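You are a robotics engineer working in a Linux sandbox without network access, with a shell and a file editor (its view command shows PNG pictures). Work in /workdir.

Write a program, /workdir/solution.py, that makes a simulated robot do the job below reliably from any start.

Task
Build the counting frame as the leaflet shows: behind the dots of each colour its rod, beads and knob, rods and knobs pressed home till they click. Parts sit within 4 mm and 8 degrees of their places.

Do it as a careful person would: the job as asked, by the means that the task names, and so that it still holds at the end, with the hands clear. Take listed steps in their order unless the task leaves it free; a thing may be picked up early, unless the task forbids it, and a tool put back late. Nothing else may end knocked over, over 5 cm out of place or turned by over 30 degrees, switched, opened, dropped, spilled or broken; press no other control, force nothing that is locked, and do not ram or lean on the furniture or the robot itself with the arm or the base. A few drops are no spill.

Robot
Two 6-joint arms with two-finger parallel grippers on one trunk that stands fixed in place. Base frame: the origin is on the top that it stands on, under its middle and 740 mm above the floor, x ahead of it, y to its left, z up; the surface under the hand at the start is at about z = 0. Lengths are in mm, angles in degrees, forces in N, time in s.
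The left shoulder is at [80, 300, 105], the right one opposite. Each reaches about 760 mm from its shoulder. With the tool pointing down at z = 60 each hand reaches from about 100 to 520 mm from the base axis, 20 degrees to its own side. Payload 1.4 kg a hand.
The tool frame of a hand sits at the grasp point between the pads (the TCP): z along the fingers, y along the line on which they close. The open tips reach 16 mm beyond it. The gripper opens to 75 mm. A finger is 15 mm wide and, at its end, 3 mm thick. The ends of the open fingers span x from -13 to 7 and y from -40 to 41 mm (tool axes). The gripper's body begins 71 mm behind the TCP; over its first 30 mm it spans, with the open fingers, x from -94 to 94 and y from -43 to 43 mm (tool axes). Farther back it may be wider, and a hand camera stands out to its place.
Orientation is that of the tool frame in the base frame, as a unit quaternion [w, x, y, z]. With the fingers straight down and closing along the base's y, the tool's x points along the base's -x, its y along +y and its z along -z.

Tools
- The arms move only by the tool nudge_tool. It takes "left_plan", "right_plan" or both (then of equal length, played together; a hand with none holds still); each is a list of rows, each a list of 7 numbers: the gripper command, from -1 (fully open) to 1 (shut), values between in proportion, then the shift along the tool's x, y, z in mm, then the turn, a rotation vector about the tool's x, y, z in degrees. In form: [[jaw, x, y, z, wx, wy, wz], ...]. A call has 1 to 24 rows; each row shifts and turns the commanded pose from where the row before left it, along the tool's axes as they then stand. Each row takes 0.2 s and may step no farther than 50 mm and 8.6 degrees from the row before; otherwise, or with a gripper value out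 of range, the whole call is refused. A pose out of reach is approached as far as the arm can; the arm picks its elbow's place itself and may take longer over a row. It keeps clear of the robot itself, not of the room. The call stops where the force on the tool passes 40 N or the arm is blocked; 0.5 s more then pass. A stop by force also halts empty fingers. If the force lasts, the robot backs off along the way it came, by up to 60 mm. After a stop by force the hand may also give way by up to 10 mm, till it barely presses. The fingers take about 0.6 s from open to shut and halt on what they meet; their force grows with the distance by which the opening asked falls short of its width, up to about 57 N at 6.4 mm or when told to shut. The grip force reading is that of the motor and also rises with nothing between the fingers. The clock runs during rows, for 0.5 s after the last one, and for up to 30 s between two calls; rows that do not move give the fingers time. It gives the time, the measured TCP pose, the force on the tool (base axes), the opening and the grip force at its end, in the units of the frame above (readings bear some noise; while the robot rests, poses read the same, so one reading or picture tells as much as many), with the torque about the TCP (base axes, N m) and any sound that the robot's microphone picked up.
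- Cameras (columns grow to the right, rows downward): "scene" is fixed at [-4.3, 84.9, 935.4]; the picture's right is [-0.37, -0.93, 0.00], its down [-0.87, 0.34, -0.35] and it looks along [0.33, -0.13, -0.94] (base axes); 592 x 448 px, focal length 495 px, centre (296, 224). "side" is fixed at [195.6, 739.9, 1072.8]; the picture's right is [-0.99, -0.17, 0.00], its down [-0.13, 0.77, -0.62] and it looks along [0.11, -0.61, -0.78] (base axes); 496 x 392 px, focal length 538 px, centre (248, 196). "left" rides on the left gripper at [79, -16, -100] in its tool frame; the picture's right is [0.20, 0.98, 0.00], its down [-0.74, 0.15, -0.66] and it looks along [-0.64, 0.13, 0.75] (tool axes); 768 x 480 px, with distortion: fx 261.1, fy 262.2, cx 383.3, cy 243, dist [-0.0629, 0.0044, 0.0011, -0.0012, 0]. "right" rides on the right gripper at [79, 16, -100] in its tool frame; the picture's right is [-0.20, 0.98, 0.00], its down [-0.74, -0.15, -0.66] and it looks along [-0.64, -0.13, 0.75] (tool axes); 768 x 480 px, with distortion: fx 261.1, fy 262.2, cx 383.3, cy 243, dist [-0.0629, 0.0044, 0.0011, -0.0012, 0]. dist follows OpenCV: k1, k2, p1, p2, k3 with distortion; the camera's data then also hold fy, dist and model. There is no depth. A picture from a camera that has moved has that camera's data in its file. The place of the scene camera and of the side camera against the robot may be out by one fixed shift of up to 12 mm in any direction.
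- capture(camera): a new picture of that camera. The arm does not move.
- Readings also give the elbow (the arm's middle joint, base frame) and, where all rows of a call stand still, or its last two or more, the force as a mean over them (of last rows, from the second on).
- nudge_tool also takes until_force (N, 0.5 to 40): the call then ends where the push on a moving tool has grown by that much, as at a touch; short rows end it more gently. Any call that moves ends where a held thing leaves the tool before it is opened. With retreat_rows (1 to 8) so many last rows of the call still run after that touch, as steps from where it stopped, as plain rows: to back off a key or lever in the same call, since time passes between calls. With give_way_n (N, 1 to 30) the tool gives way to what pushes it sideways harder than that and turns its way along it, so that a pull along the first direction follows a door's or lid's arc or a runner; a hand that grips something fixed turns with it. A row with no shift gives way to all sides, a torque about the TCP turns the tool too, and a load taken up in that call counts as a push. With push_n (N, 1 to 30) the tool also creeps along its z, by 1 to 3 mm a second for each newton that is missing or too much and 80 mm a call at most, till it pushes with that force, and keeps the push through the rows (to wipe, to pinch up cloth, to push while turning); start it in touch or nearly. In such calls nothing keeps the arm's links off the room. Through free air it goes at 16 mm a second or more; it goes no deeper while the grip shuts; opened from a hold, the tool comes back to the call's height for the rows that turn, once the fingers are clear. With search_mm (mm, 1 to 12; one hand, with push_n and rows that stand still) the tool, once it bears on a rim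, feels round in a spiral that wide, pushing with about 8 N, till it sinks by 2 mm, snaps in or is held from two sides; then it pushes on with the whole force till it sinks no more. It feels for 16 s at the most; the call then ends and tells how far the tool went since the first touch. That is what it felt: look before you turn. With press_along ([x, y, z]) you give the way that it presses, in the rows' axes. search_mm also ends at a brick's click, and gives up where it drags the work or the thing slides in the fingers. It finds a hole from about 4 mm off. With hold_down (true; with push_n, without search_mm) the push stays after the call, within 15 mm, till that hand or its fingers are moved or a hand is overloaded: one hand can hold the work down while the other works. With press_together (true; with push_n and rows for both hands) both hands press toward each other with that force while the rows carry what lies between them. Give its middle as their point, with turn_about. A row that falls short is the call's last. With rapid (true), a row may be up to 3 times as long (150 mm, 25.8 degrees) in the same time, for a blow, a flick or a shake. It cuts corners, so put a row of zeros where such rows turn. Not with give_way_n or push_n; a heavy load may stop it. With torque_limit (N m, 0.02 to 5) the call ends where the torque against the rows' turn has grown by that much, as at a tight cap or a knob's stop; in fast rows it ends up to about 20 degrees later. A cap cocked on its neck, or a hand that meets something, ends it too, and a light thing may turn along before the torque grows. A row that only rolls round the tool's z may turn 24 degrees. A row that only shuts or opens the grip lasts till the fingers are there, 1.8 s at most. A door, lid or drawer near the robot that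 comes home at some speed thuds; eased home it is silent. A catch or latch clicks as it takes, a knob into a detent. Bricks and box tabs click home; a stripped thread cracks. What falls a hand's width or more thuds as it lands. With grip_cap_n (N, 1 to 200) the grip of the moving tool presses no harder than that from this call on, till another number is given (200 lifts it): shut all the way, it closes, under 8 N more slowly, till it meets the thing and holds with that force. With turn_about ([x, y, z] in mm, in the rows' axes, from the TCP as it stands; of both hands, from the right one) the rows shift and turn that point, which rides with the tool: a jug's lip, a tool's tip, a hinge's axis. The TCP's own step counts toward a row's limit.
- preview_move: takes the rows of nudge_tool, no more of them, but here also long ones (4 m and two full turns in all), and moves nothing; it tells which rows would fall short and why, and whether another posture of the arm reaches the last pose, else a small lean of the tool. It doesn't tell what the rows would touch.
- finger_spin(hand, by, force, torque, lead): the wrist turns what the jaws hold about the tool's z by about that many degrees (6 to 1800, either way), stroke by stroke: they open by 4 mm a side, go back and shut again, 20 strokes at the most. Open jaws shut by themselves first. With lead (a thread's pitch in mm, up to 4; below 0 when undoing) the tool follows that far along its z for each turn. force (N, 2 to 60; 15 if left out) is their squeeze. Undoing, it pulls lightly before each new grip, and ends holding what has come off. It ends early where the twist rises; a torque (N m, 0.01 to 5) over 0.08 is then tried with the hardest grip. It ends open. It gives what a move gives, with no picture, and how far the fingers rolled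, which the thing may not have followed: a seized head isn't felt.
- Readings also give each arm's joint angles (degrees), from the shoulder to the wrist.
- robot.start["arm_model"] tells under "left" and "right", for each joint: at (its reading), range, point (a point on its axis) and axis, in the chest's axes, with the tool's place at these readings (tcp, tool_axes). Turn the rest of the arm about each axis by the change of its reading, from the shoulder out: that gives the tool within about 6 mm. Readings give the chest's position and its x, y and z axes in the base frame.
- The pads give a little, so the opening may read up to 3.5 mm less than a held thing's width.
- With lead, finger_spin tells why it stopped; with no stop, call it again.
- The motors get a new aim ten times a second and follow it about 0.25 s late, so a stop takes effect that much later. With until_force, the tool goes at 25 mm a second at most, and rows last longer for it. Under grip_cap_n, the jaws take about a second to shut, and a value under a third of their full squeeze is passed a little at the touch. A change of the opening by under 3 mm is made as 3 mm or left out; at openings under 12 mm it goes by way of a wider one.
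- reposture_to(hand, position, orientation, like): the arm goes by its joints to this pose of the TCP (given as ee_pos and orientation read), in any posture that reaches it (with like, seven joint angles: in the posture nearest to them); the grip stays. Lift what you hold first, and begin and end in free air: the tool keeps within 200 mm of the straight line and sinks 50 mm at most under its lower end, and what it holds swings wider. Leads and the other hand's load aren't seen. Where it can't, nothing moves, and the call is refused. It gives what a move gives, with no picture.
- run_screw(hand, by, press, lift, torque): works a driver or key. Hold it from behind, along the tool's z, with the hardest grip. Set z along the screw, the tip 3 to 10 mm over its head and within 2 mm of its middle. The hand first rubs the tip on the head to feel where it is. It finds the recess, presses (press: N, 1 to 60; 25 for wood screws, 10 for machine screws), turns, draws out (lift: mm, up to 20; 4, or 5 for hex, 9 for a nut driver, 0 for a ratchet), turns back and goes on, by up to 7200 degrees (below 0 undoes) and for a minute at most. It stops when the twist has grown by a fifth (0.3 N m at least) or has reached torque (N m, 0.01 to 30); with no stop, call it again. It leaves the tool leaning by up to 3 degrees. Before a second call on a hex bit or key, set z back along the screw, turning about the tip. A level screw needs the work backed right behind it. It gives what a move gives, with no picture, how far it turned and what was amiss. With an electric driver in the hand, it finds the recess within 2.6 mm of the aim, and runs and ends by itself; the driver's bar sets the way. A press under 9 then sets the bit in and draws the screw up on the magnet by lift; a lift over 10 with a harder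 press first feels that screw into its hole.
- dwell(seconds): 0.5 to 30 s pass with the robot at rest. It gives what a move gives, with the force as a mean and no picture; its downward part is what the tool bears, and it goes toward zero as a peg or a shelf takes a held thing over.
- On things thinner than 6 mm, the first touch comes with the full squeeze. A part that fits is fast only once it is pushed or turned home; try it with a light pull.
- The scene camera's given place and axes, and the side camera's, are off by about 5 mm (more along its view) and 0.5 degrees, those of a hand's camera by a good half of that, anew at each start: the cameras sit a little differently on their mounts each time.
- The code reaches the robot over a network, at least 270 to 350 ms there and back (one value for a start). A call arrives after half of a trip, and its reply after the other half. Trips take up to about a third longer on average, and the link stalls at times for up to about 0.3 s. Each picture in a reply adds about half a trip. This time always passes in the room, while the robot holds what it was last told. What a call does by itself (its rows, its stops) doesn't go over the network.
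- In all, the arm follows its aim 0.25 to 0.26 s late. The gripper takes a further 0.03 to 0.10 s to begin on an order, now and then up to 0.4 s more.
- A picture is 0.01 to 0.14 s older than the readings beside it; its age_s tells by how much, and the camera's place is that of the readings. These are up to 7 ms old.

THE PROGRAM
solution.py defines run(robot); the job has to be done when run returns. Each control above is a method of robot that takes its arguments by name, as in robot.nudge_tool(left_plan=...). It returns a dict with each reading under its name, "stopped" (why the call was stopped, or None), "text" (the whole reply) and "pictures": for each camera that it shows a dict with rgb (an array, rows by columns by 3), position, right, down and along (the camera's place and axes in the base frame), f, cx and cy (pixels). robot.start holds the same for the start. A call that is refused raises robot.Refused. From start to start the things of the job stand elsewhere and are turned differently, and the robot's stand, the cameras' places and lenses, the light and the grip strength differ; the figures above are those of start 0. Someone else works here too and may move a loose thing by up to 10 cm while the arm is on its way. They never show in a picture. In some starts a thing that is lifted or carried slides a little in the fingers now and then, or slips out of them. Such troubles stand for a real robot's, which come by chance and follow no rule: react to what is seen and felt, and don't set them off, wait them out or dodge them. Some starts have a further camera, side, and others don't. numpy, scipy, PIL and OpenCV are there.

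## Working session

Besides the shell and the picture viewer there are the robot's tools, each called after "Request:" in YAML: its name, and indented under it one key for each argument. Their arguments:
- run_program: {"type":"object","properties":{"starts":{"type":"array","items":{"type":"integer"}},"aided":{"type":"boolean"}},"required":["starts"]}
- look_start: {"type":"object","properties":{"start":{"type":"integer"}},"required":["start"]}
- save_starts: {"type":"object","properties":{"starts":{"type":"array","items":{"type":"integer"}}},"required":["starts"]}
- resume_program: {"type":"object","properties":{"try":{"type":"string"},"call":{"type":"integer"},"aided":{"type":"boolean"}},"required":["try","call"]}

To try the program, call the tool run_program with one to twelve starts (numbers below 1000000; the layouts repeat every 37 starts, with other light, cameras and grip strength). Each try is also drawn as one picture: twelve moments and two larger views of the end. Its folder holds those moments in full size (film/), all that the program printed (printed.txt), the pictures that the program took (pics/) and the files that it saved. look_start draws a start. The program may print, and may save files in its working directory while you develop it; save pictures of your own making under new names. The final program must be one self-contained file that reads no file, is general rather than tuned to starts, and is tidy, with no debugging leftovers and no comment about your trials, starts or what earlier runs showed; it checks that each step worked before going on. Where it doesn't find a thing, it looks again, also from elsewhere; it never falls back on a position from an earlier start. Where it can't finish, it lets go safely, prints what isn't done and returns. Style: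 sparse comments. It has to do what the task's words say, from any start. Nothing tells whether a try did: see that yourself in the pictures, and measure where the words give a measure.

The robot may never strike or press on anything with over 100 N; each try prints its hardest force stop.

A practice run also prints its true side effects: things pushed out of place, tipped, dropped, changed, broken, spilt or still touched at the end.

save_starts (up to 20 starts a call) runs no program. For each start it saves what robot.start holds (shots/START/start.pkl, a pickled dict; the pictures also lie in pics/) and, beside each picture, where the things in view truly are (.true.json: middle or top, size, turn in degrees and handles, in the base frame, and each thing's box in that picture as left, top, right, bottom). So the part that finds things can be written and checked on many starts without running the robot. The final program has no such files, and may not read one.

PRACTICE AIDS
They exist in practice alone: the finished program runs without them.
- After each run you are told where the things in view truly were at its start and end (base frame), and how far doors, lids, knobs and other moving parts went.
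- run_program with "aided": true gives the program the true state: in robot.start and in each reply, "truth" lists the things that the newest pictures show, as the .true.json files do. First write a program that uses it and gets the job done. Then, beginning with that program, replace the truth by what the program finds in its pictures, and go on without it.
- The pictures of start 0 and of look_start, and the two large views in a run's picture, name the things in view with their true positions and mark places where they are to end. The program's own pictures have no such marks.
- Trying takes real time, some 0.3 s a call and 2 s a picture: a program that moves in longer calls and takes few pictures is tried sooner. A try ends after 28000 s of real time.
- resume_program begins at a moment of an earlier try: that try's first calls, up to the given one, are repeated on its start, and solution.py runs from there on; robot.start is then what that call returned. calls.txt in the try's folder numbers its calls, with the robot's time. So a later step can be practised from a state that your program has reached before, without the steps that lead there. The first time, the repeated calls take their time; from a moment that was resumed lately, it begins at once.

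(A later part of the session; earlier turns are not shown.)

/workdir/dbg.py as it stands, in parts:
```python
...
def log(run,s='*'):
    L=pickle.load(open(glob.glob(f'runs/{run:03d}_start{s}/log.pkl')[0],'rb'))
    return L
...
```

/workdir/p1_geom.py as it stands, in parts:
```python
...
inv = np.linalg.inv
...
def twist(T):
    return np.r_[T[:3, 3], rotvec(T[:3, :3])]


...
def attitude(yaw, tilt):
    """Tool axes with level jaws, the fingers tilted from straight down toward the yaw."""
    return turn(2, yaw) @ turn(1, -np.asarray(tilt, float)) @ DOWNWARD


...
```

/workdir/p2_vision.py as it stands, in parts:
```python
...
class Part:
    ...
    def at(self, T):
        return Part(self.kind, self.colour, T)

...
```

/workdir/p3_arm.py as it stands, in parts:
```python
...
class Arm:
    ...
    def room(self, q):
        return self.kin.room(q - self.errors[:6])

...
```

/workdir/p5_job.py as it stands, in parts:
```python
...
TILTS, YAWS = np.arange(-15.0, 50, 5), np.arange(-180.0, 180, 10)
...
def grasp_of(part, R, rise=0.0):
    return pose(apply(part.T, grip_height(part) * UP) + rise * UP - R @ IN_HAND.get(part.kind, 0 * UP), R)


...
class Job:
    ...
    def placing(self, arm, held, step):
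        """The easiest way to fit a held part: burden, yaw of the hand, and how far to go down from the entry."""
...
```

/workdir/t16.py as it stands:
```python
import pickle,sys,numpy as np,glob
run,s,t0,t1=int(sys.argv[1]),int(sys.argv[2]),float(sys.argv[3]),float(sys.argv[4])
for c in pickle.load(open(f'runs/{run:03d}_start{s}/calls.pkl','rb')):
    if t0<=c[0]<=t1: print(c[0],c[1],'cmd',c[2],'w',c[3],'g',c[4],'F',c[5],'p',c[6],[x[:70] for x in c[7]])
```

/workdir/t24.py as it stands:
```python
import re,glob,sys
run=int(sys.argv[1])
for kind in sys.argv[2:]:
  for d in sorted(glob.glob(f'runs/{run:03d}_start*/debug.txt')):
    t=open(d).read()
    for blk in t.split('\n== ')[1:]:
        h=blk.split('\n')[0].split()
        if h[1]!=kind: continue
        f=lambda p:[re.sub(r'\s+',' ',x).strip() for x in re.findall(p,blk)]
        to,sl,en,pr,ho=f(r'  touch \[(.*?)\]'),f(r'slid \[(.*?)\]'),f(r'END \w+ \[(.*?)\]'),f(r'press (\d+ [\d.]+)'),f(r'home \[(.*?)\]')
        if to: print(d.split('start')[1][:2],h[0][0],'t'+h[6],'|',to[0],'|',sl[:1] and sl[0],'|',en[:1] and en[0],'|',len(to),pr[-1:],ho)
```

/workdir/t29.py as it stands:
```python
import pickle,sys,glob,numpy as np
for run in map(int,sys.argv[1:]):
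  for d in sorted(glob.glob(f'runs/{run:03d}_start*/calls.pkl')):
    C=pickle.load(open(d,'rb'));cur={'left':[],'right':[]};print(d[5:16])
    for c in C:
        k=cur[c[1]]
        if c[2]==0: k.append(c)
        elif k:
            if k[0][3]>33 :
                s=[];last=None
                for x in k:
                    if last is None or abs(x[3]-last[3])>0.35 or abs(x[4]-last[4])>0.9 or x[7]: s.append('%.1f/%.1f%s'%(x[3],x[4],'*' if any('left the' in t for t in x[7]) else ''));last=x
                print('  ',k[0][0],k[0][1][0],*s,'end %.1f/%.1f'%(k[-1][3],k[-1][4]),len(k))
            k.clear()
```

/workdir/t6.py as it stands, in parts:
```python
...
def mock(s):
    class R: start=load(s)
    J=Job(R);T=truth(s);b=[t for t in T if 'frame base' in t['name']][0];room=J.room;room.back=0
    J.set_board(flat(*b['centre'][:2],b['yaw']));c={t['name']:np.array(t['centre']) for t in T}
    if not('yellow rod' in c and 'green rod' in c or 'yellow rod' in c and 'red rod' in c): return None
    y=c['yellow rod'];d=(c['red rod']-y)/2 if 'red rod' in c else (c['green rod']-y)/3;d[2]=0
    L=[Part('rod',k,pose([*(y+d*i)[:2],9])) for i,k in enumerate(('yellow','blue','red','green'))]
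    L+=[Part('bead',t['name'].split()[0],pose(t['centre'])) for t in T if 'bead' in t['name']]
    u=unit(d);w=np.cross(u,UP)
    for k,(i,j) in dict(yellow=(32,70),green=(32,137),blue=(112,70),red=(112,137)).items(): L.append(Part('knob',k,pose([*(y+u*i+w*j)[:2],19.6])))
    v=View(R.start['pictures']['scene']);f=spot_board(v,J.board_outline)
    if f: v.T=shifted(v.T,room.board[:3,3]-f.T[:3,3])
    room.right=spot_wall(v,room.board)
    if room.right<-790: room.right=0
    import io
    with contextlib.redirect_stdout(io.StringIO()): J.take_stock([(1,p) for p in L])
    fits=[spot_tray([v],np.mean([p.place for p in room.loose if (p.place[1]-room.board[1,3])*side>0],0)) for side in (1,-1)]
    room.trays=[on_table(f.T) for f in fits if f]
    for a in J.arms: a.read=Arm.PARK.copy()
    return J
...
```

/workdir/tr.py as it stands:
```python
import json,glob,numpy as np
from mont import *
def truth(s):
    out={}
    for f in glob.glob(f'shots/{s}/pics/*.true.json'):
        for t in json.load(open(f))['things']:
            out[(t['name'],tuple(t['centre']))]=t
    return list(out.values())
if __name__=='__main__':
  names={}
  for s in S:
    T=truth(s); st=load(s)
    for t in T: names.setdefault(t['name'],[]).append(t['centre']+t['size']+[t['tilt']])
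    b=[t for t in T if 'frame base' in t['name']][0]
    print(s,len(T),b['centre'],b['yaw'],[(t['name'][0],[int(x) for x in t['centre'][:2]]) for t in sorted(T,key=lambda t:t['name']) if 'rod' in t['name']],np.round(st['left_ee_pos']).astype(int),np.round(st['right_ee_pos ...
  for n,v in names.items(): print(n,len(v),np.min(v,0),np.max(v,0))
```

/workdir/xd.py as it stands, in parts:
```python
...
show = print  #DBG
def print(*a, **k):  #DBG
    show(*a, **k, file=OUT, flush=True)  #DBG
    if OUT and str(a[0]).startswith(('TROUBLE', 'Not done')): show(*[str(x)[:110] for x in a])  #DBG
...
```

```bash
cd /workdir; python3 t29.py 35 | cut -c1-130; python3 t24.py 35 knob rod
```

```text
035_start25
035_start26
   692.7 l 39.9/1.3 39.9/2.2 end 39.9/2.3 8
   760.6 r 39.9/1.8 end 39.9/1.6 10
   831.7 l 44.1/1.6 40.2/1.1 end 40.2/1.7 10
   903.2 r 39.9/2.1 39.9/0.8 39.9/2.2 end 39.9/1.7 9
   971.8 l 40.2/1.7 end 40.2/2.1 10
   1040.8 l 39.9/2.1 end 39.9/1.6 10
   1123.0 r 39.9/1.0 28.7/0.0* end 28.7/0.0 3
   1259.0 r 40.9/1.1 40.9/2.4 41.3/3.1 40.9/1.7 40.9/2.6 end 40.9/2.0 9
   1326.7 l 41.3/0.5 36.8/2.9 36.8/3.9 end 36.8/3.9 9
   1391.1 l 40.2/1.3 end 40.2/1.7 10
   1467.0 r 40.2/1.6 end 40.2/1.7 9
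035_start27
   650.6 r 43.8/0.8 38.8/2.5 end 38.8/2.1 10
   712.2 r 40.0/1.9 end 40.0/1.5 10
   778.1 r 39.6/2.1 39.6/1.2 end 39.6/1.2 8
   831.8 r 40.2/1.4 end 40.2/1.1 9
   892.5 r 41.4/1.0 36.8/3.7 end 36.8/4.0 10
   954.3 r 40.2/1.8 end 40.2/1.7 8
   1007.8 r 40.2/1.7 end 40.2/2.1 9
   1066.3 r 41.4/0.7 37.6/3.4 end 37.6/3.0 10
   1128.5 r 39.6/1.9 end 39.6/1.7 10
   1191.9 r 40.0/1.7 end 39.8/1.7 10
035_start28
   645.6 r 40.0/2.2 end 40.0/1.8 8
   702.1 r 40.0/2.1 end 40.0/1.9 9
   762.3 r 40.6/1.6 40.6/2.8 40.6/1.8 end 40.6/1.8 8
   817.8 r 40.6/2.4 end 40.6/2.1 10
   879.6 r 40.0/2.8 end 40.0/2.6 9
   936.9 r 40.6/2.1 end 40.4/1.4 9
   997.6 r 41.7/1.5 38.4/3.3 end 38.2/3.4 10
   1065.1 r 40.6/1.8 40.6/0.7 end 40.6/0.7 9
   1125.4 r 39.1/3.5 end 39.0/3.7 10
   1192.3 r 40.0/2.4 end 40.0/2.3 10
035_start30
   652.6 l 42.2/1.1 38.8/3.8 38.8/2.8 end 38.8/3.3 9
   713.1 r 39.5/3.0 end 39.5/2.7 12
   781.4 r 39.5/2.7 end 39.5/2.0 8
   843.3 r 41.8/1.3 38.4/4.1 end 38.4/4.3 11
   908.9 r 40.7/2.4 end 40.7/2.5 10
   980.4 l 41.0/2.2 41.8/5.2 41.4/2.9 41.0/1.4 41.4/1.5 end 41.4/1.5 10
   1053.5 r 41.8/1.0 37.2/4.8 37.2/3.7 end 37.2/4.4 11
   1119.0 r 44.5/1.4 40.7/1.8 36.5/4.7 end 36.5/4.0 10
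   1182.0 r 40.3/2.6 40.3/1.6 40.3/3.0 end 40.3/3.0 10
   1257.0 r 39.1/3.0 end 39.1/2.2 10
035_start31
   645.7 r 44.0/2.0 22.2/0.1* end 22.2/0.1 9
   695.9 r 44.0/0.7 40.5/1.9 36.2/6.0 end 36.2/5.4 11
   759.9 r 41.5/1.0 37.0/4.4 end 37.0/3.9 9
   817.5 r 40.5/2.6 40.5/1.5 end 40.5/2.1 10
   880.3 r 41.5/1.1 37.0/4.7 37.0/3.6 37.0/4.9 end 37.0/4.1 10
   943.2 r 40.5/2.3 end 40.5/2.6 9
   1007.0 r 36.5/4.8 37.2/3.8 end 37.2/3.8 10
   1071.1 r 44.5/1.0 38.8/3.6 38.5/2.3 end 38.5/2.3 11
   1139.1 r 43.8/1.4 38.8/2.8 end 38.8/2.8 12
   1207.1 r 40.2/2.2 end 40.2/2.7 10
035_start32
   641.1 l 40.3/1.8 40.7/3.3 end 40.7/3.3 10
   706.4 r 39.7/1.4 end 39.7/1.7 10
   775.9 l 44.1/1.3 39.1/2.2 end 39.1/1.8 11
   841.8 l 40.1/1.7 end 40.1/1.8 9
   900.0 l 40.1/2.1 40.1/1.2 end 40.1/1.6 9
   964.6 r 39.7/1.7 end 39.7/1.7 12
   1035.0 l 39.9/2.0 end 39.9/1.7 9
   1095.4 l 40.1/2.2 40.1/1.0 40.1/2.1 end 39.9/2.3 9
   1153.7 l 41.4/0.9 37.0/3.3 end 37.0/3.4 10
   1213.5 l 38.9/2.2 38.6/1.3 end 38.6/1.3 9
035_start33
   684.2 r 40.9/1.8 end 40.9/1.9 8
   741.6 r 40.3/2.0 end 40.3/1.8 11
   807.9 r 41.6/1.1 37.0/5.2 end 37.0/4.4 10
   867.1 r 39.9/2.7 end 39.9/2.8 9
   924.5 r 40.3/2.1 end 40.3/2.1 9
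   989.8 r 40.6/1.7 end 40.6/1.8 10
   1050.1 r 39.6/3.3 39.6/2.3 39.6/3.2 end 39.6/2.7 10
   1115.4 r 40.9/1.1 40.9/2.1 40.9/1.2 40.9/2.3 end 41.2/2.1 10
   1178.2 r 41.6/0.8 38.0/3.3 38.3/4.2 38.0/3.3 end 38.0/3.3 11
   1246.0 r 39.9/2.7 end 39.9/2.6 11
26 r t5 | -3.3 0.4 -2.1 | 1.3 0.1 -6.2 | 1.1 -0.1 -11.5 | 1 ['8 0.0'] ['-0.3 0.1 -1.2']
26 y t5 | -1.5 -0.7 -2.4 | 0.2 0.3 -6.2 | 0.2 0.3 -10.5 | 1 ['14 0.0'] ['-0.4 0.4 -0.1']
26 g t10 | -2. -0.3 -2.8 | 0.4 -0.8 -7.7 | 0.5 -0.3 -11.1 | 1 ['14 0.0'] ['-0.8 0.1 -1.1']
26 b t15 | -2.9 -0.3 -2. | 2.6 -0.4 -2.8 | 1.7 -1.1 -11.1 | 1 ['14 0.0'] ['-0.5 -0. -1.7']
27 r t5 | -3.4 0.3 -1.6 | 0.7 -0. -6. | 0.5 0.4 -10.8 | 1 ['20 0.0'] ['-0.8 0.8 -1.1']
27 y t5 | -2.7 -1.2 -1.3 | -0.2 -0. -5. | -0.7 -0. -9.8 | 1 ['14 0.0'] ['-0.3 0.2 -0.1']
27 g t15 | -2.4 -2.7 -0.2 | -0.2 -0. -3.1 | -0.2 -0.3 -10. | 1 ['14 0.0'] ['-0.5 0.3 -0.6']
27 b t20 | -2.9 -1.7 -0.7 | -0.5 -0.6 -0.5 | -1.6 -1.4 -5.9 | 4 ['14 0.0'] ['-0.5 0.6 0.8']
28 r t5 | -1.3 0.4 -2.1 | 0.8 0.4 -5.4 | 0.5 0.5 -10.5 | 1 ['14 0.0'] ['-0.3 -0.3 -0.3']
28 y t5 | -3.3 0.2 -0.8 | -0.1 0.6 -4.1 | -0.4 0.6 -9.7 | 1 ['14 0.0'] ['-0.9 0.3 0.2']
28 g t10 | -1.2 1.4 -1.7 | 1.6 0.2 -4.1 | -0.7 0.8 -10. | 1 ['14 0.0'] ['-0.6 0. -0.2']
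28 b t25 | -1.9 0.8 -1.8 | 0.6 0.4 -6.8 | 0.6 0.6 -10.4 | 1 ['14 0.0'] ['-0.8 0.4 0.2']
30 r t5 | -1.6 0.5 -0.2 | 1. 0.6 -1.5 | 0.4 0.7 -7.8 | 1 ['14 0.0'] ['-0.7 0.2 -0.5']
30 y t5 | -5.3 0.5 -0.4 | -0.6 0.5 -4.6 | -0.9 0.9 -9.5 | 1 ['14 0.0'] ['-0.2 0.1 0.6']
30 g t10 | -1.6 0.9 -2.2 | 0.7 0.3 -6.1 | 0.8 0.2 -10.6 | 1 ['20 0.0'] ['-0.7 -0.3 -0.7']
30 b t20 | -3.3 0.8 -1.6 | 1.2 0.5 -5.7 | 0.4 0.7 -10.7 | 1 ['20 1.2'] ['-0.6 0.6 -1.5']
31 r t5 | -2.9 1. -1.2 | 0.4 0.2 -4. | 0.4 0.5 -10.5 | 1 ['14 0.0'] ['-0.4 0.2 -0.5']
31 y t5 | -3.2 -0.8 -1.1 | 0.3 0.7 -4.4 | -0.2 0.4 -10.2 | 1 ['20 0.0'] ['-0.9 -0. -0.3']
31 g t10 | -1.8 1.1 -2.4 | -0. 0.6 -7.3 | -0.3 0.8 -10.3 | 1 ['14 0.0'] ['-1. 0.6 -0.']
31 b t20 | -2.4 1.8 -1. | 0. -0.1 -5.1 | -0.3 -0.5 -10. | 1 ['14 0.0'] ['-0.8 0.5 0.7']
32 r t10 | -2.9 -0. -1.3 | -0.4 0.1 -6.1 | -0.3 0. -9.8 | 1 ['14 0.0'] ['-0.6 0.3 0.4']
32 y t15 | -2. -0.2 -1.8 | -0.6 -1. -6.6 | -0.6 -0.8 -9.7 | 1 ['14 0.0'] ['-0.7 0.1 0.4']
32 g t15 | -1. -0.7 -2.3 | 0.3 -1.5 -6.8 | 0.2 -1.2 -10. | 1 ['14 0.0'] ['-0.6 0.5 0.1']
32 b t20 | -1.8 -0.2 -2.3 | -1.2 -0.9 -6.5 | -1.1 -0.9 -8.5 | 1 ['8 0.0'] ['-0.4 0.1 1.6']
33 r t25 | -1.9 0.6 -2.3 | -0.3 1.1 -9.4 | -0.5 0.8 -10.6 | 1 ['8 0.0'] ['-0.5 0.2 0.']
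33 y t5 | -4.1 1.6 -1.3 | -0.5 1. -4.9 | -0.7 1. -10.3 | 1 ['14 0.0'] ['-0.5 -0.2 -0.1']
33 g t10 | -1.3 -0.8 -2.5 | 0.7 -0.2 -5.9 | 0.5 0.2 -10.7 | 1 ['20 0.0'] ['-0.8 0.2 -0.6']
33 b t25 | -1.2 0.9 -2.5 | 3.2 -0.1 -8. | -0.1 0.6 -10.7 | 1 ['20 0.0'] ['-0.6 0.7 -0.6']
26 b t20 | -3.1 0.5 -0.5 | -5.6 0.4 0.5 | -6.1 0.5 -7.2 | 1 ['14 0.0'] ['-6.8 0.6 2.4']
26 g t15 | -2.2 0.6 0. | -4.1 0.6 0.6 | -4.8 0.6 -5.8 | 1 ['14 0.0'] ['-5.7 0.3 2.1']
26 y t15 | -3.9 0.7 0. | -4.7 0.7 0.5 | -5.3 0.9 -6.7 | 1 ['20 1.2'] ['-4.6 0.3 -5.']
26 r t15 | 0.6 -0.3 0. | 0.7 -0.2 0.2 | -3.8 0.3 4.5 | 2 ['14 0.0'] ['-2.6 -0.6 -0.2']
27 b t25 | -1.2 0.3 -2.9 | -2.7 0.3 -2.3 | -2.6 0.2 -9.6 | 1 ['14 0.0'] ['-0.3 -0.3 1.4']
27 g t15 | -0.7 -1.1 -1. | -0.4 -0. -3. | 0.2 -0.1 -9.6 | 1 ['14 0.0'] ['-0.2 0.3 -0.1']
27 y t15 | -1.3 -0.6 -0.9 | 0.7 -0.2 -3.3 | 1.2 -0.2 -10.8 | 1 ['14 0.0'] ['0.1 -0.2 -0.3']
27 r t15 | -0.6 -1.4 -0.2 | -0.6 -1.3 0.1 | -0.6 0. -10.2 | 1 ['20 0.0'] ['1.6 0.1 -0.7']
28 b t25 | -1.6 0.1 -2.9 | -7.3 0.1 -1.4 | -7.4 -0.4 -8.6 | 1 ['14 0.0'] ['-0.8 0.5 1.2']
28 g t40 | -5. -3.3 -0.7 | 4.7 -1. -1. | 5.6 -0.5 -8.7 | 2 ['14 0.0'] ['-0. 1.2 -0.8']
28 y t15 | -2.2 0.8 -2. | 2.2 -0.1 -3. | 2.1 -0. -9. | 1 ['20 0.0'] ['-0.7 0.5 -2.1']
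28 r t15 | -1.3 0.5 -2.3 | -1.2 0. -6.7 | -0.8 0.2 -14.2 | 1 ['20 0.0'] ['1.3 0. -2.2']
30 b t20 | -3.1 1.3 0. | -0.1 -0. -2.4 | 0. 0.1 -8. | 1 ['14 0.0'] ['-0.6 0.4 -0.']
30 g t40 | -4.7 -0.4 -0.2 | 5.8 -1.4 -3.4 | 8.1 -0.6 -12. | 1 ['14 0.0'] ['0.1 -0.2 -0.6']
30 y t15 | -2.8 0.5 -1. | 0.6 0. -4.7 | -0.1 0.2 -12.2 | 1 ['14 0.0'] ['-0.6 -0.7 -0.3']
30 r t20 | -0. 1. -2.1 | 1.7 -0.1 -5.7 | 1.9 0.3 -13.4 | 1 ['14 0.0'] ['-0.4 0.1 -1.6']
31 b t25 | -1.2 -0.1 -3.1 | -4.4 0. -2.9 | -4.1 0.3 -10.5 | 1 ['20 0.0'] ['-0.4 -0.4 -0.']
31 g t20 | -0.9 1.2 -1.5 | 0. 0.1 -3.9 | 0.2 0.2 -11.4 | 1 ['14 0.0'] ['0.1 -0. -2.4']
31 y t15 | -1.8 0.7 -2.3 | -1.8 0.2 -5.5 | -0.7 0.5 -14.4 | 1 ['20 0.0'] ['1.6 1. -1.4']
31 r t15 | -0.5 -0.5 -0.9 | 1.4 -0.1 -3.3 | 1.4 -0.4 -11.9 | 1 ['14 0.0'] ['-0.9 0.7 -1.1']
32 b t25 | -0.6 0.4 -2.4 | -0.7 0.2 -4.7 | -1.4 0.7 -12. | 1 ['14 0.0'] ['-0.4 -0.2 1.6']
32 g t20 | -3.2 0.4 -0. | -0.7 0.2 -4. | -1.2 0.4 -10.7 | 1 ['20 0.0'] ['-0.1 -0.1 -1.2']
32 y t15 | -2.2 0.5 -0.1 | -2. 0.5 0.1 | -2.5 0.6 -9.9 | 1 ['20 0.0'] ['1.6 -0.3 -0.5']
32 r t20 | -0.8 -0.1 -2.8 | -1.5 0.3 -7.1 | -1.1 0.1 -13.3 | 1 ['20 0.0'] ['0.8 0.1 -0.3']
33 b t20 | -4.8 0.8 -0.4 | 1.9 0.3 0.1 | 0.8 -0. -5.3 | 1 ['14 0.0'] ['-1.4 -0. -1.5']
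33 g t45 | -1.7 1.2 -0.2 | 3.4 -0.8 -4.6 | 4.8 -0.8 -13.3 | 1 ['14 0.0'] ['0.8 -0. -0.4']
33 y t15 | -4.8 0.3 -1.9 | 1.5 0. -5. | 1.4 -0.3 -11.9 | 1 ['14 0.0'] ['-0.1 -0.1 -1.8']
33 r t25 | -0.7 -0.7 -0.2 | 6.3 -2.4 -2.2 | 6.7 -2.5 -2.3 | 2 ['20 0.0'] ['1.6 0.6 -2.4']
```

```bash
cd /workdir; python3 t16.py 35 26 1118 1135 | cut -c1-200; grep -A14 "1130.5 117" runs/035_start26/debug.txt | cut -c1-200; cat > t42.py <<'E'
from dbg import *
import t6
from tr import truth,load
L=log(35,25);e=L[11];print(e['tag'],twist(e['held']),twist(e['more']['taken']))
J=t6.mock(25);st=J.steps[0];arm=J.arms[1]
print(J.room.back,J.room.right,J.room.left)
for T in (e['held'],e['more']['taken']): show(J.placing(arm,st.at(T),st))
for tilt in TILTS[4:]: show(tilt,J.placing(arm,st.at(inv(grasp_of(st.at(np.eye(4)),attitude(0,tilt)))),st))
E
sed -i 's/spot_board(v,J.board_outline)/spot_board(v)/' t6.py; python3 t42.py
```

```text
1119.1 right cmd 57.0 w 57.0 g 0.1 F [0.9, 8.2, 1.1] p [186.1, 187.9, 38.8] []
1123.0 right cmd 0 w 39.9 g 1.0 F [-0.3, 1.8, 0.6] p [185.2, 185.7, 39.9] []
1126.3 right cmd 0 w 39.9 g 1.7 F [-0.8, -4.6, -1.2] p [184.3, 181.2, 66.5] []
1130.5 right cmd 0 w 28.7 g 0.0 F [0.6, 8.3, 3.9] p [186.8, 184.5, 138.4] ['heard: thud', 'stopped in row 11 (right hand): the held thing left the tool; the comm']
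1132.6 right cmd 53.0 w 52.8 g 0.0 F [-1.2, -7.9, -3.2] p [185.9, 183.7, 137.2] []
TROUBLE the right arm was stopped: stopped in row 11 (right hand): the held thing left the tool; the commanded pose is now the measured one 1130.5 117
Trying again: the right arm was stopped: stopped in row 11 (right hand): the held thing left the tool; the commanded pose is now the measured one
  board 232.0 237.0 [-0.2  0.4  0.1  0.7  0.1  0.2]
  board lost 0.0 0.0
  painted blue bead 0.0
  painted blue bead 0.17
  painted blue bead 0.21
  painted blue bead 0.26
stock 8 [] rest [('yellow knob', 0.7), ('green knob', 0.5), ('red knob', 0.5), ('yellow knob', 0.5), ('green knob', 0.5), ('blue knob', 0.5), ('yellow knob', 0.4)] [ 362.6 -452.   520.3]
== blue bead right burden 10 tilt 25  1235.3 [270.6 184.   22. ]
  seen [-2.  -3.1  0.5] 0.67 1.0 
  seen [-0.6  0.  -0.5] 0.65 1.0 
  seen [ 0.1 -0.4  0. ] 0.51 0.88 
  miss [ 0.1 -1.   0.2]
shut [-0.9 -1.   5.2] p [265.6 178.8  22.6] F [-0.4, 0.7, 1.5] w 40.9 g 1.1
held blue rod 0.84 1.00 [  61.63   -0.28  101.26   -0.19 -148.44   -0.71] [  58.34    0.    102.99   -0.   -150.26   -0.  ]
498.0 -443.0 353.0
(np.float64(inf), np.float64(-180.0), np.float64(17.7))
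(np.float64(inf), np.float64(-180.0), np.float64(17.7))
5.0 (np.float64(inf), np.float64(-180.0), np.float64(17.7))
10.0 (np.float64(inf), np.float64(-180.0), np.float64(17.7))
15.0 (np.float64(inf), np.float64(-180.0), np.float64(17.7))
20.0 (np.float64(inf), np.float64(-180.0), np.float64(17.7))
25.0 (np.float64(inf), np.float64(-180.0), np.float64(17.7))
30.0 (np.float64(inf), np.float64(-180.0), np.float64(17.7))
35.0 (np.float64(1.8336486286056464), np.float64(40.0), np.float64(17.7))
40.0 (np.float64(0.1039270332048519), np.float64(40.0), np.float64(17.7))
45.0 (np.float64(0.11383896833643684), np.float64(40.0), np.float64(17.7))
```

```bash
cd /workdir && ls && wc -l p*.py xd.py solution.py && cat mk.sh && cat p1_geom.py
```

```text
ana.py
bak
cal.pkl
cal1.py
cal2.py
dbg.py
e.py
e1.py
e2.py
ed.py
explib.py
fing.py
kin.py
kin0.py
mk.sh
mont.py
o0.txt
o1.txt
p1_geom.py
p2_vision.py
p3_arm.py
p4_room.py
p5_job.py
p6_work.py
pics
rect.py
runs
shots
solution.py
start0
t1.py
t10.py
t11.py
t12.py
t13.py
t14.py
t15.py
t16.py
t17.py
t18.py
t19.py
t2.py
t20.py
t21.py
t22.py
t23.py
t24.py
t25.py
t26.py
t27.py
t28.py
t29.py
t3.py
t30.py
t31.py
t32.py
t33.py
t34.py
t35.py
t36.py
t37.py
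t38.py
t39.py
t4.py
t40.py
t41.py
t42.py
t5.py
t6.py
t7.py
t8.py
t9.py
tr.py
v
vis0.py
xd.py
xg.py
xl.py
   165 p1_geom.py
   515 p2_vision.py
   264 p3_arm.py
   143 p4_room.py
   274 p5_job.py
   388 p6_work.py
    21 xd.py
  1770 solution.py
  3540 total
cd /workdir; cat p1_geom.py xd.py p2_vision.py p3_arm.py p4_room.py p5_job.py p6_work.py "$@" > solution.py; python3 -c "import solution"
import collections
import contextlib
import copy
import functools
import itertools

import cv2
import numpy as np
from scipy.optimize import least_squares
from scipy.sparse.csgraph import dijkstra
from scipy.spatial.distance import cdist
from scipy.spatial.transform import Rotation

inv = np.linalg.inv
norm = np.linalg.norm
UP = np.array([0.0, 0.0, 1.0])
DOWNWARD = np.diag([-1.0, 1.0, -1.0])


# ---------------------------------------------------------------- geometry

def unit(v):
    return v / np.maximum(norm(v, axis=-1, keepdims=True), 1e-9)


def ramp(x, a, b):
    return np.clip((x - a) / (b - a), 0, 1)


def turn(axis, degrees):
    a = np.radians(degrees)
    R = np.zeros(np.shape(a) + (3, 3))
    i, j = (axis + 1) % 3, (axis + 2) % 3
    R[..., axis, axis] = 1
    R[..., i, i] = R[..., j, j] = np.cos(a)
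    R[..., j, i] = np.sin(a)
    R[..., i, j] = -np.sin(a)
    return R


def rotation(vector):
    return Rotation.from_rotvec(vector, degrees=True).as_matrix()


def rotvec(R):
    return Rotation.from_matrix(R).as_rotvec(degrees=True)


def pose(p, R=np.eye(3)):
    p = np.asarray(p, float)
    T = np.zeros(np.broadcast_shapes(p.shape[:-1], R.shape[:-2]) + (4, 4))
    T[..., :3, :3] = R
    T[..., :3, 3] = p
    T[..., 3, 3] = 1
    return T


def twist(T):
    return np.r_[T[:3, 3], rotvec(T[:3, :3])]


def apply(T, P):
    return np.asarray(P, float) @ T[:3, :3].T + T[:3, 3]


def shifted(T, by):
    return pose(T[..., :3, 3] + by, T[..., :3, :3])


def align(a, b):
    """The smallest rotation that takes direction a to direction b."""
    c = np.cross(a, b)
    return rotation(unit(c) * np.degrees(np.arctan2(norm(c), a @ b)))


def angle(a, b):
    return np.degrees(np.arctan2(norm(np.cross(a, b)), a @ b))


def heading(v):
    return np.degrees(np.arctan2(v[..., 1], v[..., 0]))


def box_gap(out):
    """Signed distance to a box, from how far a point lies beyond its faces."""
    return norm(np.maximum(out, 0), axis=-1) + np.minimum(out.max(-1), 0)


def attitude(yaw, tilt):
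    """Tool axes with level jaws, the fingers tilted from straight down toward the yaw."""
    return turn(2, yaw) @ turn(1, -np.asarray(tilt, float)) @ DOWNWARD


class Kinematics:
    """Closed-form model of one arm. Joints: heading, shoulder, elbow, wrist pitch, wrist lean, roll."""
    LOW = np.array([-145.0, -88, 37, -88, -88, -118])
    HIGH = np.array([145.0, 118, 175, 88, 88, 118])

    def __init__(self, model, chest):
        T, points = np.eye(4), []
        for at, to, p, axis in zip(model["at"], (0, 0, 0, 90, 90, 90, 0), model["point"], model["axis"]):
            points.append(apply(T, p) + chest)
            R = rotation(unit(np.array(axis, float)) * (to - at))
            T = T @ pose(p - R @ p, R)
        foot, shoulder, _, elbow, wrist, lean, roll = points
        self.shoulder = shoulder - [foot[0], shoulder[1], 0]
        self.foot = foot * [1, 1, 0]
        centre = np.array([roll[0], foot[1], lean[2]])
        self.links = np.array([elbow - shoulder, wrist - elbow, centre - wrist]) * [1, 0, 1]
        self.centre = DOWNWARD @ (centre - apply(T, model["tcp"]) - chest) * [1, 0, 1]

    def chain(self, q):
        """Tool pose, the places of shoulder, elbow, wrist and wrist centre, and the wrist's axes."""
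        q = np.asarray(q, float)
        Z = turn(2, q[..., 0])
        points = [self.foot + Z @ self.shoulder]
        for link, pitch in zip(self.links, np.moveaxis(np.cumsum(q[..., 1:4], -1) - [0, 90, 180], -1, 0)):
            wrist = Z @ turn(1, pitch)
            points.append(points[-1] + wrist @ link)
        R = wrist @ turn(0, q[..., 4]) @ turn(2, q[..., 5]) @ DOWNWARD
        return pose(points[-1] - R @ self.centre, R), np.stack(points, -2), wrist

    def forward(self, q):
        return self.chain(q)[0]

    def inverse(self, T):
        """Joints for a tool pose; nan where the arm is too short."""
        R = T[..., :3, :3]
        centre = T[..., :3, 3] + R @ self.centre - self.foot
        yaw = heading(centre)
        back = turn(2, -yaw)
        M = back @ R @ DOWNWARD
        pitch = np.degrees(np.arctan2(M[..., 0, 2], M[..., 2, 2]))
        lean = np.degrees(np.arcsin(np.clip(-M[..., 1, 2], -1, 1)))
        roll = np.degrees(np.arctan2(M[..., 1, 0], M[..., 1, 1]))
        w = (back @ centre[..., None])[..., 0] - turn(1, pitch) @ self.links[2] - self.shoulder
        a, b = norm(self.links[:2], axis=1)
        d = np.hypot(w[..., 0], w[..., 2])
        with np.errstate(invalid="ignore", divide="ignore"):
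            upper = np.arctan2(w[..., 0], w[..., 2]) - np.arccos((a * a + d * d - b * b) / (2 * a * d))
            fore = upper + np.arccos((d * d - a * a - b * b) / (2 * a * b))
        rest = np.degrees(np.arctan2(self.links[:2, 0], self.links[:2, 2]))
        q2, q23 = np.degrees(upper) - rest[0], np.degrees(fore) - rest[1] + 90
        return np.stack([yaw, q2, q23 - q2, pitch + 180 - q23, lean, roll], -1)

    def room(self, q):
        """Degrees to the nearest joint limit, or to where the wrist would pass over the arm's foot."""
        ahead = self.chain(q * [0, 1, 1, 1, 1, 1])[1][..., 3:, 0] - self.foot[0]
        return np.nan_to_num(np.concatenate([q - self.LOW, self.HIGH - q, (ahead - 45) / 3], -1), nan=-99).min(-1)

    def loads(self, q):
        """Gravity's torque on each joint (N m)."""
        T, P, wrist = self.chain(q)
        middles = np.concatenate([(P[..., :3, :] + P[..., 1:, :]) / 2, (T @ [-42, 0, -120, 1])[..., None, :3]], -2)
        weights = np.array([1.5, 1.0, 0.45, 0.9])[:, None] * UP * -0.0098
        out = np.zeros(np.shape(q))
        for j in range(4):
            moment = np.cross(middles[..., j:, :] - P[..., j, None, :], weights[j:]).sum(-2)
            out[..., j + 1] = (moment * wrist[..., int(j < 3)]).sum(-1)
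        return out

    def jacobian(self, q, point):
        """Millimetres per degree of each joint, of a point given in the tool's frame."""
        q = q[..., None, :]
        return (self.forward(q + 0.01 * np.eye(6)) - self.forward(q))[..., :3, :] @ np.r_[point, 1] * 100
```

```bash
cd /workdir && cat p5_job.py
```

```text
# ---------------------------------------------------------------- the job

OPENING = {"rod": 34.0, "bead": 57.0, "knob": 44.0}
RELEASE = {"rod": 30.0, "bead": 53.0, "knob": 40.0}
# Caps on the grip force, tried in turn till the pads have sunk in: the beads are soft, and dent.
SQUEEZES = {"rod": [200], "bead": [1.3, 2, 2.6], "knob": [200]}
# Where the middle of a part is to lie in the hand, and how near the fingers must come to that (tool axes).
IN_HAND = {"bead": np.array([-1, 0, 5]), "knob": np.array([-1.5, 0, 7])}
LEEWAY = {"rod": [2.5, 0.9, 3], "bead": [3, 1.8, 2.5], "knob": [2, 1.1, 2]}
TILTS, YAWS = np.arange(-15.0, 50, 5), np.arange(-180.0, 180, 10)
BEST_TILT = {"rod": (18, 12), "bead": (15, 6), "knob": (10, 12)}
LEAN = {"rod": 7.0, "bead": 0.0, "knob": -9.0}
OVER_RIM = 13.0
# Where else the way in is sought, one try after another (along and across the camera's view).
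SWEEP = np.array([[0, 0, 0], [0, 0, 0], [4, 0, 0], [-4, 0, 0], [0, 1.6, 0], [0, -1.6, 0], [8, 0, 0], [-8, 0, 0]])
TRIES = 5


def leaflet_steps():
    """Each part at its seat in the board's frame, in the leaflet's order."""
    rods = [Part("rod", c, pose(socket(c) - HOLE_DEPTH * UP)) for c in COLOURS[::-1]]
    beads = [Part("bead", c, pose(socket(c) + (i + 0.5) * BEAD_HEIGHT * UP)) for c in COLOURS for i in range(beads_for(c))]
    knobs = [Part("knob", c, pose(rod_top(c) + (KNOB_RADIUS - PEG_LENGTH) * UP)) for c in COLOURS]
    return rods + beads + knobs


def rod_top(colour):
    return socket(colour) + (rod_length(colour) - HOLE_DEPTH) * UP


def entry(step):
    """Where a part's lower end first meets what takes it, in the board's frame."""
    return socket(step.colour) if step.kind == "rod" else rod_top(step.colour)


def grip_height(part):
    return max(rod_length(part.colour) - 50, 47) if part.kind == "rod" else 0


def full_depth(step, held):
    """How far a part is taken down from its entry. A bead is let go where the rod's top comes near the palm."""
    depth = entry(step)[2] - step.tip[2]
    if step.kind != "bead":
        return depth
    return min(depth - 2, (54 + held.place[2]) / abs(held.T[2, 2]) + step.below)


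def backed(T, back, up):
    """These tool poses, drawn back toward the camera's side and raised."""
    return shifted(T, back * unit(T[..., :3, 0] * [1, 1, 0]) + up * UP)


def grasp_of(part, R, rise=0.0):
    return pose(apply(part.T, grip_height(part) * UP) + rise * UP - R @ IN_HAND.get(part.kind, 0 * UP), R)


# via: a spot where the part is set down to be taken anew. rise: how much higher than usual it is gripped.
Grasp = collections.namedtuple("Grasp", "burden arm part R rise via")


class Job:
    def __init__(self, robot):
        robot = Spy(robot)  #DBG
        self.robot = robot
        self.arms = [Arm(robot, side) for side in ("left", "right")]
        self.room, self.steps = Room(self.arms), leaflet_steps()
        self.cameras = [name for name in robot.start["pictures"] if name not in ("left", "right")]
        self.camera_shift = {name: np.zeros(3) for name in self.cameras}
        self.site, self.sightings, self.failed = None, [], []

    # ------------------------------------------------------------ finding things

    def overview(self, camera):
        view = View(self.robot.capture(camera=camera)["pictures"][camera])
        view.T = shifted(view.T, self.camera_shift[camera])
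        LOG(view, camera)  #DBG
        globe = unit(lattice((1, 1), (1, 1), (1, 1)))
        return view.hide([ball[:3] + ball[3] * globe for arm in self.arms for ball in arm.balls(arm.joints)], 0)

    def park(self, arm, swing=0):
        goal = Arm.PARK + [swing, 0, 0, 0, 0, 0]
        if abs(arm.joints - goal).max() > 8:
            self.room.travel(arm, goal)

    def use(self, arm):
        for other in self.arms:
            if other is not arm:
                self.park(other)

    def fold_arms(self):
        for arm in self.arms:
            here = arm.tool
            outward = here[:3, 3] - arm.kin.foot
            arm.glide(pose(here[:3, 3] * [1, 1, 0] - 50 * unit(outward * [1, 1, 0]) + 260 * UP,
                           attitude(heading(outward), 30)), 20)
            arm.follow([np.r_[arm.joints[0], Arm.PARK[1:]]])
            arm.follow([Arm.PARK])

    def set_board(self, T):
        self.site, self.room.board = T, on_table(T)
        corners = apply(T, lattice((145, 145), (55, 55), (0, 1)))
        self.room.back = max(self.room.back, corners[:, 0].max() + 10)

    def board_outline(self, eye):
        return board_outline(eye, self.room.fitted)

    def board_views(self):
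        """Pictures that may show the board: with the arms parked, swung aside, and looking at its last place."""
        for swing in (0, 35, 60):
            for arm in self.arms:
                self.park(arm, swing)
            yield from map(self.overview, self.cameras)
            yield from (arm.look() for arm in self.arms if swing)
        for arm in self.arms if self.site is not None else []:
            yield from self.looks(arm, [self.site[:3, 3]], (330, 480), 0.75, 2)

    def looks(self, arm, points, reach, steep, count, level=False):
        """Pictures of these points by a hand's camera, from so many sides."""
        self.use(arm)
        for q in self.room.varied(self.room.lookouts(arm, points, reach, steep, level), count):
            self.room.travel(arm, q)
            yield arm.look()

    def find_board(self):
        """Returns the view that showed it."""
        headings = np.arange(0, 360, 2.0) if self.site is None else heading(self.site[:3, 0]) + np.arange(-50, 50, 2.0)
        for view in self.board_views():
            fit = spot_board(view, self.room.fitted, headings)
            if fit:
                print('  board', fit.found, fit.seen, self.site is not None and twist(inv(self.room.board) @ fit.T))  #DBG
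                if self.site is None or norm(twist(inv(self.site) @ fit.T) * [1, 1, 0, 0, 0, 2.5]) > 8:
                    self.set_board(on_table(fit.T))
                return view
        raise Trouble("the board is not to be seen")

    def calibrate(self, low):
        """Look at the board from several postures to learn how far the arms' readings are off."""
        board = self.room.board
        ends = apply(board, [socket("red"), socket("blue")]) if not low else apply(board, [[-50, 0, 36], [50, 0, 36]])
        self.sightings.append([])
        for arm in self.arms[::-1 if low else 1]:
            views = []
            for view in self.looks(arm, ends, (130, 330) if low else (200, 450), 0.62, 5, low):
                views.append(view)
                fit = view.search(self.board_outline, board, [15] * 3 + [5] * 3, view.swung(board, 9, 0.9, 3), 4)
                if fit.share > 0.75:
                    self.sightings[-1].append((arm, arm.read + arm.play, fit))
            print(arm.side, len(views), len(self.sightings[-1]), end=' ')  #DBG
            if views and not low:
                arm.find_fingers(views)
        if len(self.sightings[-1]) < 3:
            self.sightings.pop()
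            raise Trouble("the hands' cameras do not find the board")
        board = fit_errors(self.arms, self.sightings)
        print('board', twist(inv(self.room.board) @ board)[[0, 1, 5]], 'res', np.array([norm(twist(inv(a.kin.forward(q + a.bend(q)) @ a.lens() @ f.X) @ board)[:3]) for g in self.sightings for a, q, f in g]))  #DBG
        self.set_board(board)

    def overviews(self):
        """Pictures by the fixed cameras, whose places are put right by the board on the first time."""
        views = []
        for arm in self.arms:
            self.park(arm)
        for camera in self.cameras:
            view = self.overview(camera)
            if not self.room.trays and not self.camera_shift[camera].any():
                fit = spot_board(view, self.room.fitted)
                if fit and norm(self.room.board[:3, 3] - fit.T[:3, 3]) < 30:
                    self.camera_shift[camera] = self.room.board[:3, 3] - fit.T[:3, 3]
                    view.T = shifted(view.T, self.camera_shift[camera])
                    if camera == self.cameras[0]:
                        self.room.right = spot_wall(view, self.room.board)
            views.append(view)
        return views

    def survey(self):
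        """Find every loose part, by the fixed cameras and by both hands' cameras."""
        room, sightings = self.room, []
        for _ in range(3):
            views = self.overviews()
            for arm, side in zip(self.arms, (1, -1)):
                middle = np.array([330, max(room.board[1, 3] + side * 260, room.right + 130), 30])
                views += self.looks(arm, middle + [[-110, 0, 0], [130, 0, 40]], (250, 420), 0.7, 3)
            for view in views[len(self.cameras):]: LOG(view, 'survey')  #DBG
            sightings += [sighting for view in views for sighting in spot_parts(view.without(room.built()))]
            self.take_stock(sightings)
            if len(room.trays) < 2:
                self.find_trays(views)
            if len(room.loose) + len(room.fitted) == len(self.steps):
                break

    def find_trays(self, views):
        room = self.room
        groups = [[p.place for p in room.loose if (p.place[1] - room.board[1, 3]) * side > 0] for side in (1, -1)]
        fits = [spot_tray(views, np.mean(group, 0)) for group in groups if group]
        room.trays = max(room.trays, [on_table(fit.T) for fit in fits if fit], key=len)
        print('trays', [fit and (fit.found, round(fit.share, 2), fit.T[:2, 3]) for fit in fits])  #DBG

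    def take_stock(self, sightings):
        """Keep the best supported sightings, as many of each sort as the leaflet still needs."""
        room, votes = self.room, {}
        for rating, part in sorted(sightings, key=lambda sighting: -sighting[0]):
            same = next((p for p in votes if p.name == part.name and norm(p.place - part.place) < 20), part)
            votes[same] = votes.get(same, 0) + rating ** 2
        room.loose = []
        for step in self.steps[len(room.fitted):]:
            left = max([room.board[1, 3]] + [part.place[1] for part in room.loose])
            fits = [p for p in votes if p.name == step.name and p.place[1] < room.left
                    and all(norm(p.place - o.place) > 24 for o in room.loose)]
            if fits:
                stray = (lambda p: p.place[1] > left + 50) if step.kind == "knob" else (lambda p: False)
                room.loose.append(max(fits, key=lambda p: votes[p] * (0.2 if stray(p) else 1)))
        if not room.fitted:
            places = np.array([part.place for part in room.loose] + [room.board[:3, 3]])
            room.floor, room.back = 24.0, max(room.back, places[:, 0].max() + 35)
            room.right = min(room.right, places[:, 1].min() - 45)
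            if len(room.loose) == len(self.steps):
                room.left = places[:, 1].max() + 85
        racked = [[*part.place[:2], 7, 28] for part in room.loose if part.kind == "rod"]
        room.rack = np.vstack([room.rack] + racked)
        print('stock', len(room.loose), [(p.name, round(float(votes[p]), 1)) for p in room.loose if votes[p] < 1], 'rest', [(p.name, round(float(v), 1)) for p, v in votes.items() if p not in room.loose and v > .3], np.array([room.left, room.right, room.back]))  #DBG

    # ------------------------------------------------------------ choosing grasps

    def pick_burdens(self, arm, part, rise=0.0):
        """For each tilt and yaw of the hand. Yaws at which a grasp has failed at this place count as awkward."""
        grasps = grasp_of(part, attitude(YAWS, TILTS[:, None]), rise).reshape(-1, 4, 4)
        away = backed(grasps, 45, 25) if part.kind == "rod" else backed(grasps, 10, 50)
        runs = np.stack([away, shifted(grasps, 30 * UP), grasps], 1)
        burdens = self.room.burden(arm, runs, OPENING[part.kind], skip=[part]).reshape(len(TILTS), -1)
        for grasp in self.failed:
            if norm(grasp.part.place - part.place) < 20 and grasp.rise == rise:
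                burdens += 30 * (abs(turn(2, YAWS)[:, :, 1] @ grasp.R[:, 1]) > 0.88)
        return burdens

    def placing(self, arm, held, step):
        """The easiest way to fit a held part: burden, yaw of the hand, and how far to go down from the entry."""
        entries = pose(apply(self.room.board, entry(step)), turn(2, YAWS))
        hold = pose(held.below * UP) @ inv(held.T)
        column = [part for part in self.room.fitted if part.colour == step.colour]
        full, lean, ways = full_depth(step, held), LEAN[step.kind], []
        for depth in [full] + [full - less for less in (12, 24, 36) if step.kind == "bead" and full - less > 22]:
            stages = [pose(14 * UP, turn(1, lean)), pose(0 * UP, turn(1, lean)) if lean else pose(-depth / 2 * UP), pose(-depth * UP)]
            runs = entries[:, None] @ np.array(stages) @ hold
            burdens = self.room.burden(arm, runs, RELEASE[step.kind], held, column, 25 * bool(lean)) + (full - depth) / 4
            ways.append((burdens.min(), YAWS[burdens.argmin()], depth))
            if burdens.min() < 8:
                break
        return min(ways, key=lambda way: way[0])

    def choose(self, step):
        """The easiest grasp for a step."""
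        def best(arm, part, onward, via=None, rise=0.0):
            total = self.pick_burdens(arm, part, rise) + onward[:, None]
            i, j = np.unravel_index(total.argmin(), total.shape)
            return Grasp(total[i, j], arm, part, attitude(YAWS[j], TILTS[i]), rise, via)

        holds = [step.at(inv(grasp_of(step.at(np.eye(4)), attitude(0, tilt)))) for tilt in TILTS]
        usual, scope = BEST_TILT[step.kind]
        placing = {arm: np.array([self.placing(arm, held, step)[0] if tilt > 0 else np.inf for held, tilt in zip(holds, TILTS)])
                   + ((TILTS - usual) / scope) ** 2 for arm in self.arms}
        parts = [part for part in self.room.loose if part.name == step.name]
        options = [best(arm, part, placing[arm]) for arm in self.arms for part in parts]
        if options and step.kind != "rod" and min(option.burden for option in options) > 30:
            onward = {spot: min(best(arm, spot, placing[arm]).burden for arm in self.arms) + 12 for spot in self.room.spots(step)}
            for arm in self.arms:
                costs = {spot: cost + self.pick_burdens(arm, spot).min(1) for spot, cost in onward.items() if cost < 60}
                for spot in sorted(costs, key=lambda spot: costs[spot].min())[:2]:
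                    options += [best(arm, part, costs[spot] + rise, spot, rise) for part in parts for rise in (0.0, OVER_RIM)]
        grasp = min(options, key=lambda option: option.burden, default=None)
        if grasp is None or np.isinf(grasp.burden):
            raise Trouble("no %s is %s" % (step.name, "within reach" if parts else "to be seen"))
        return grasp
```

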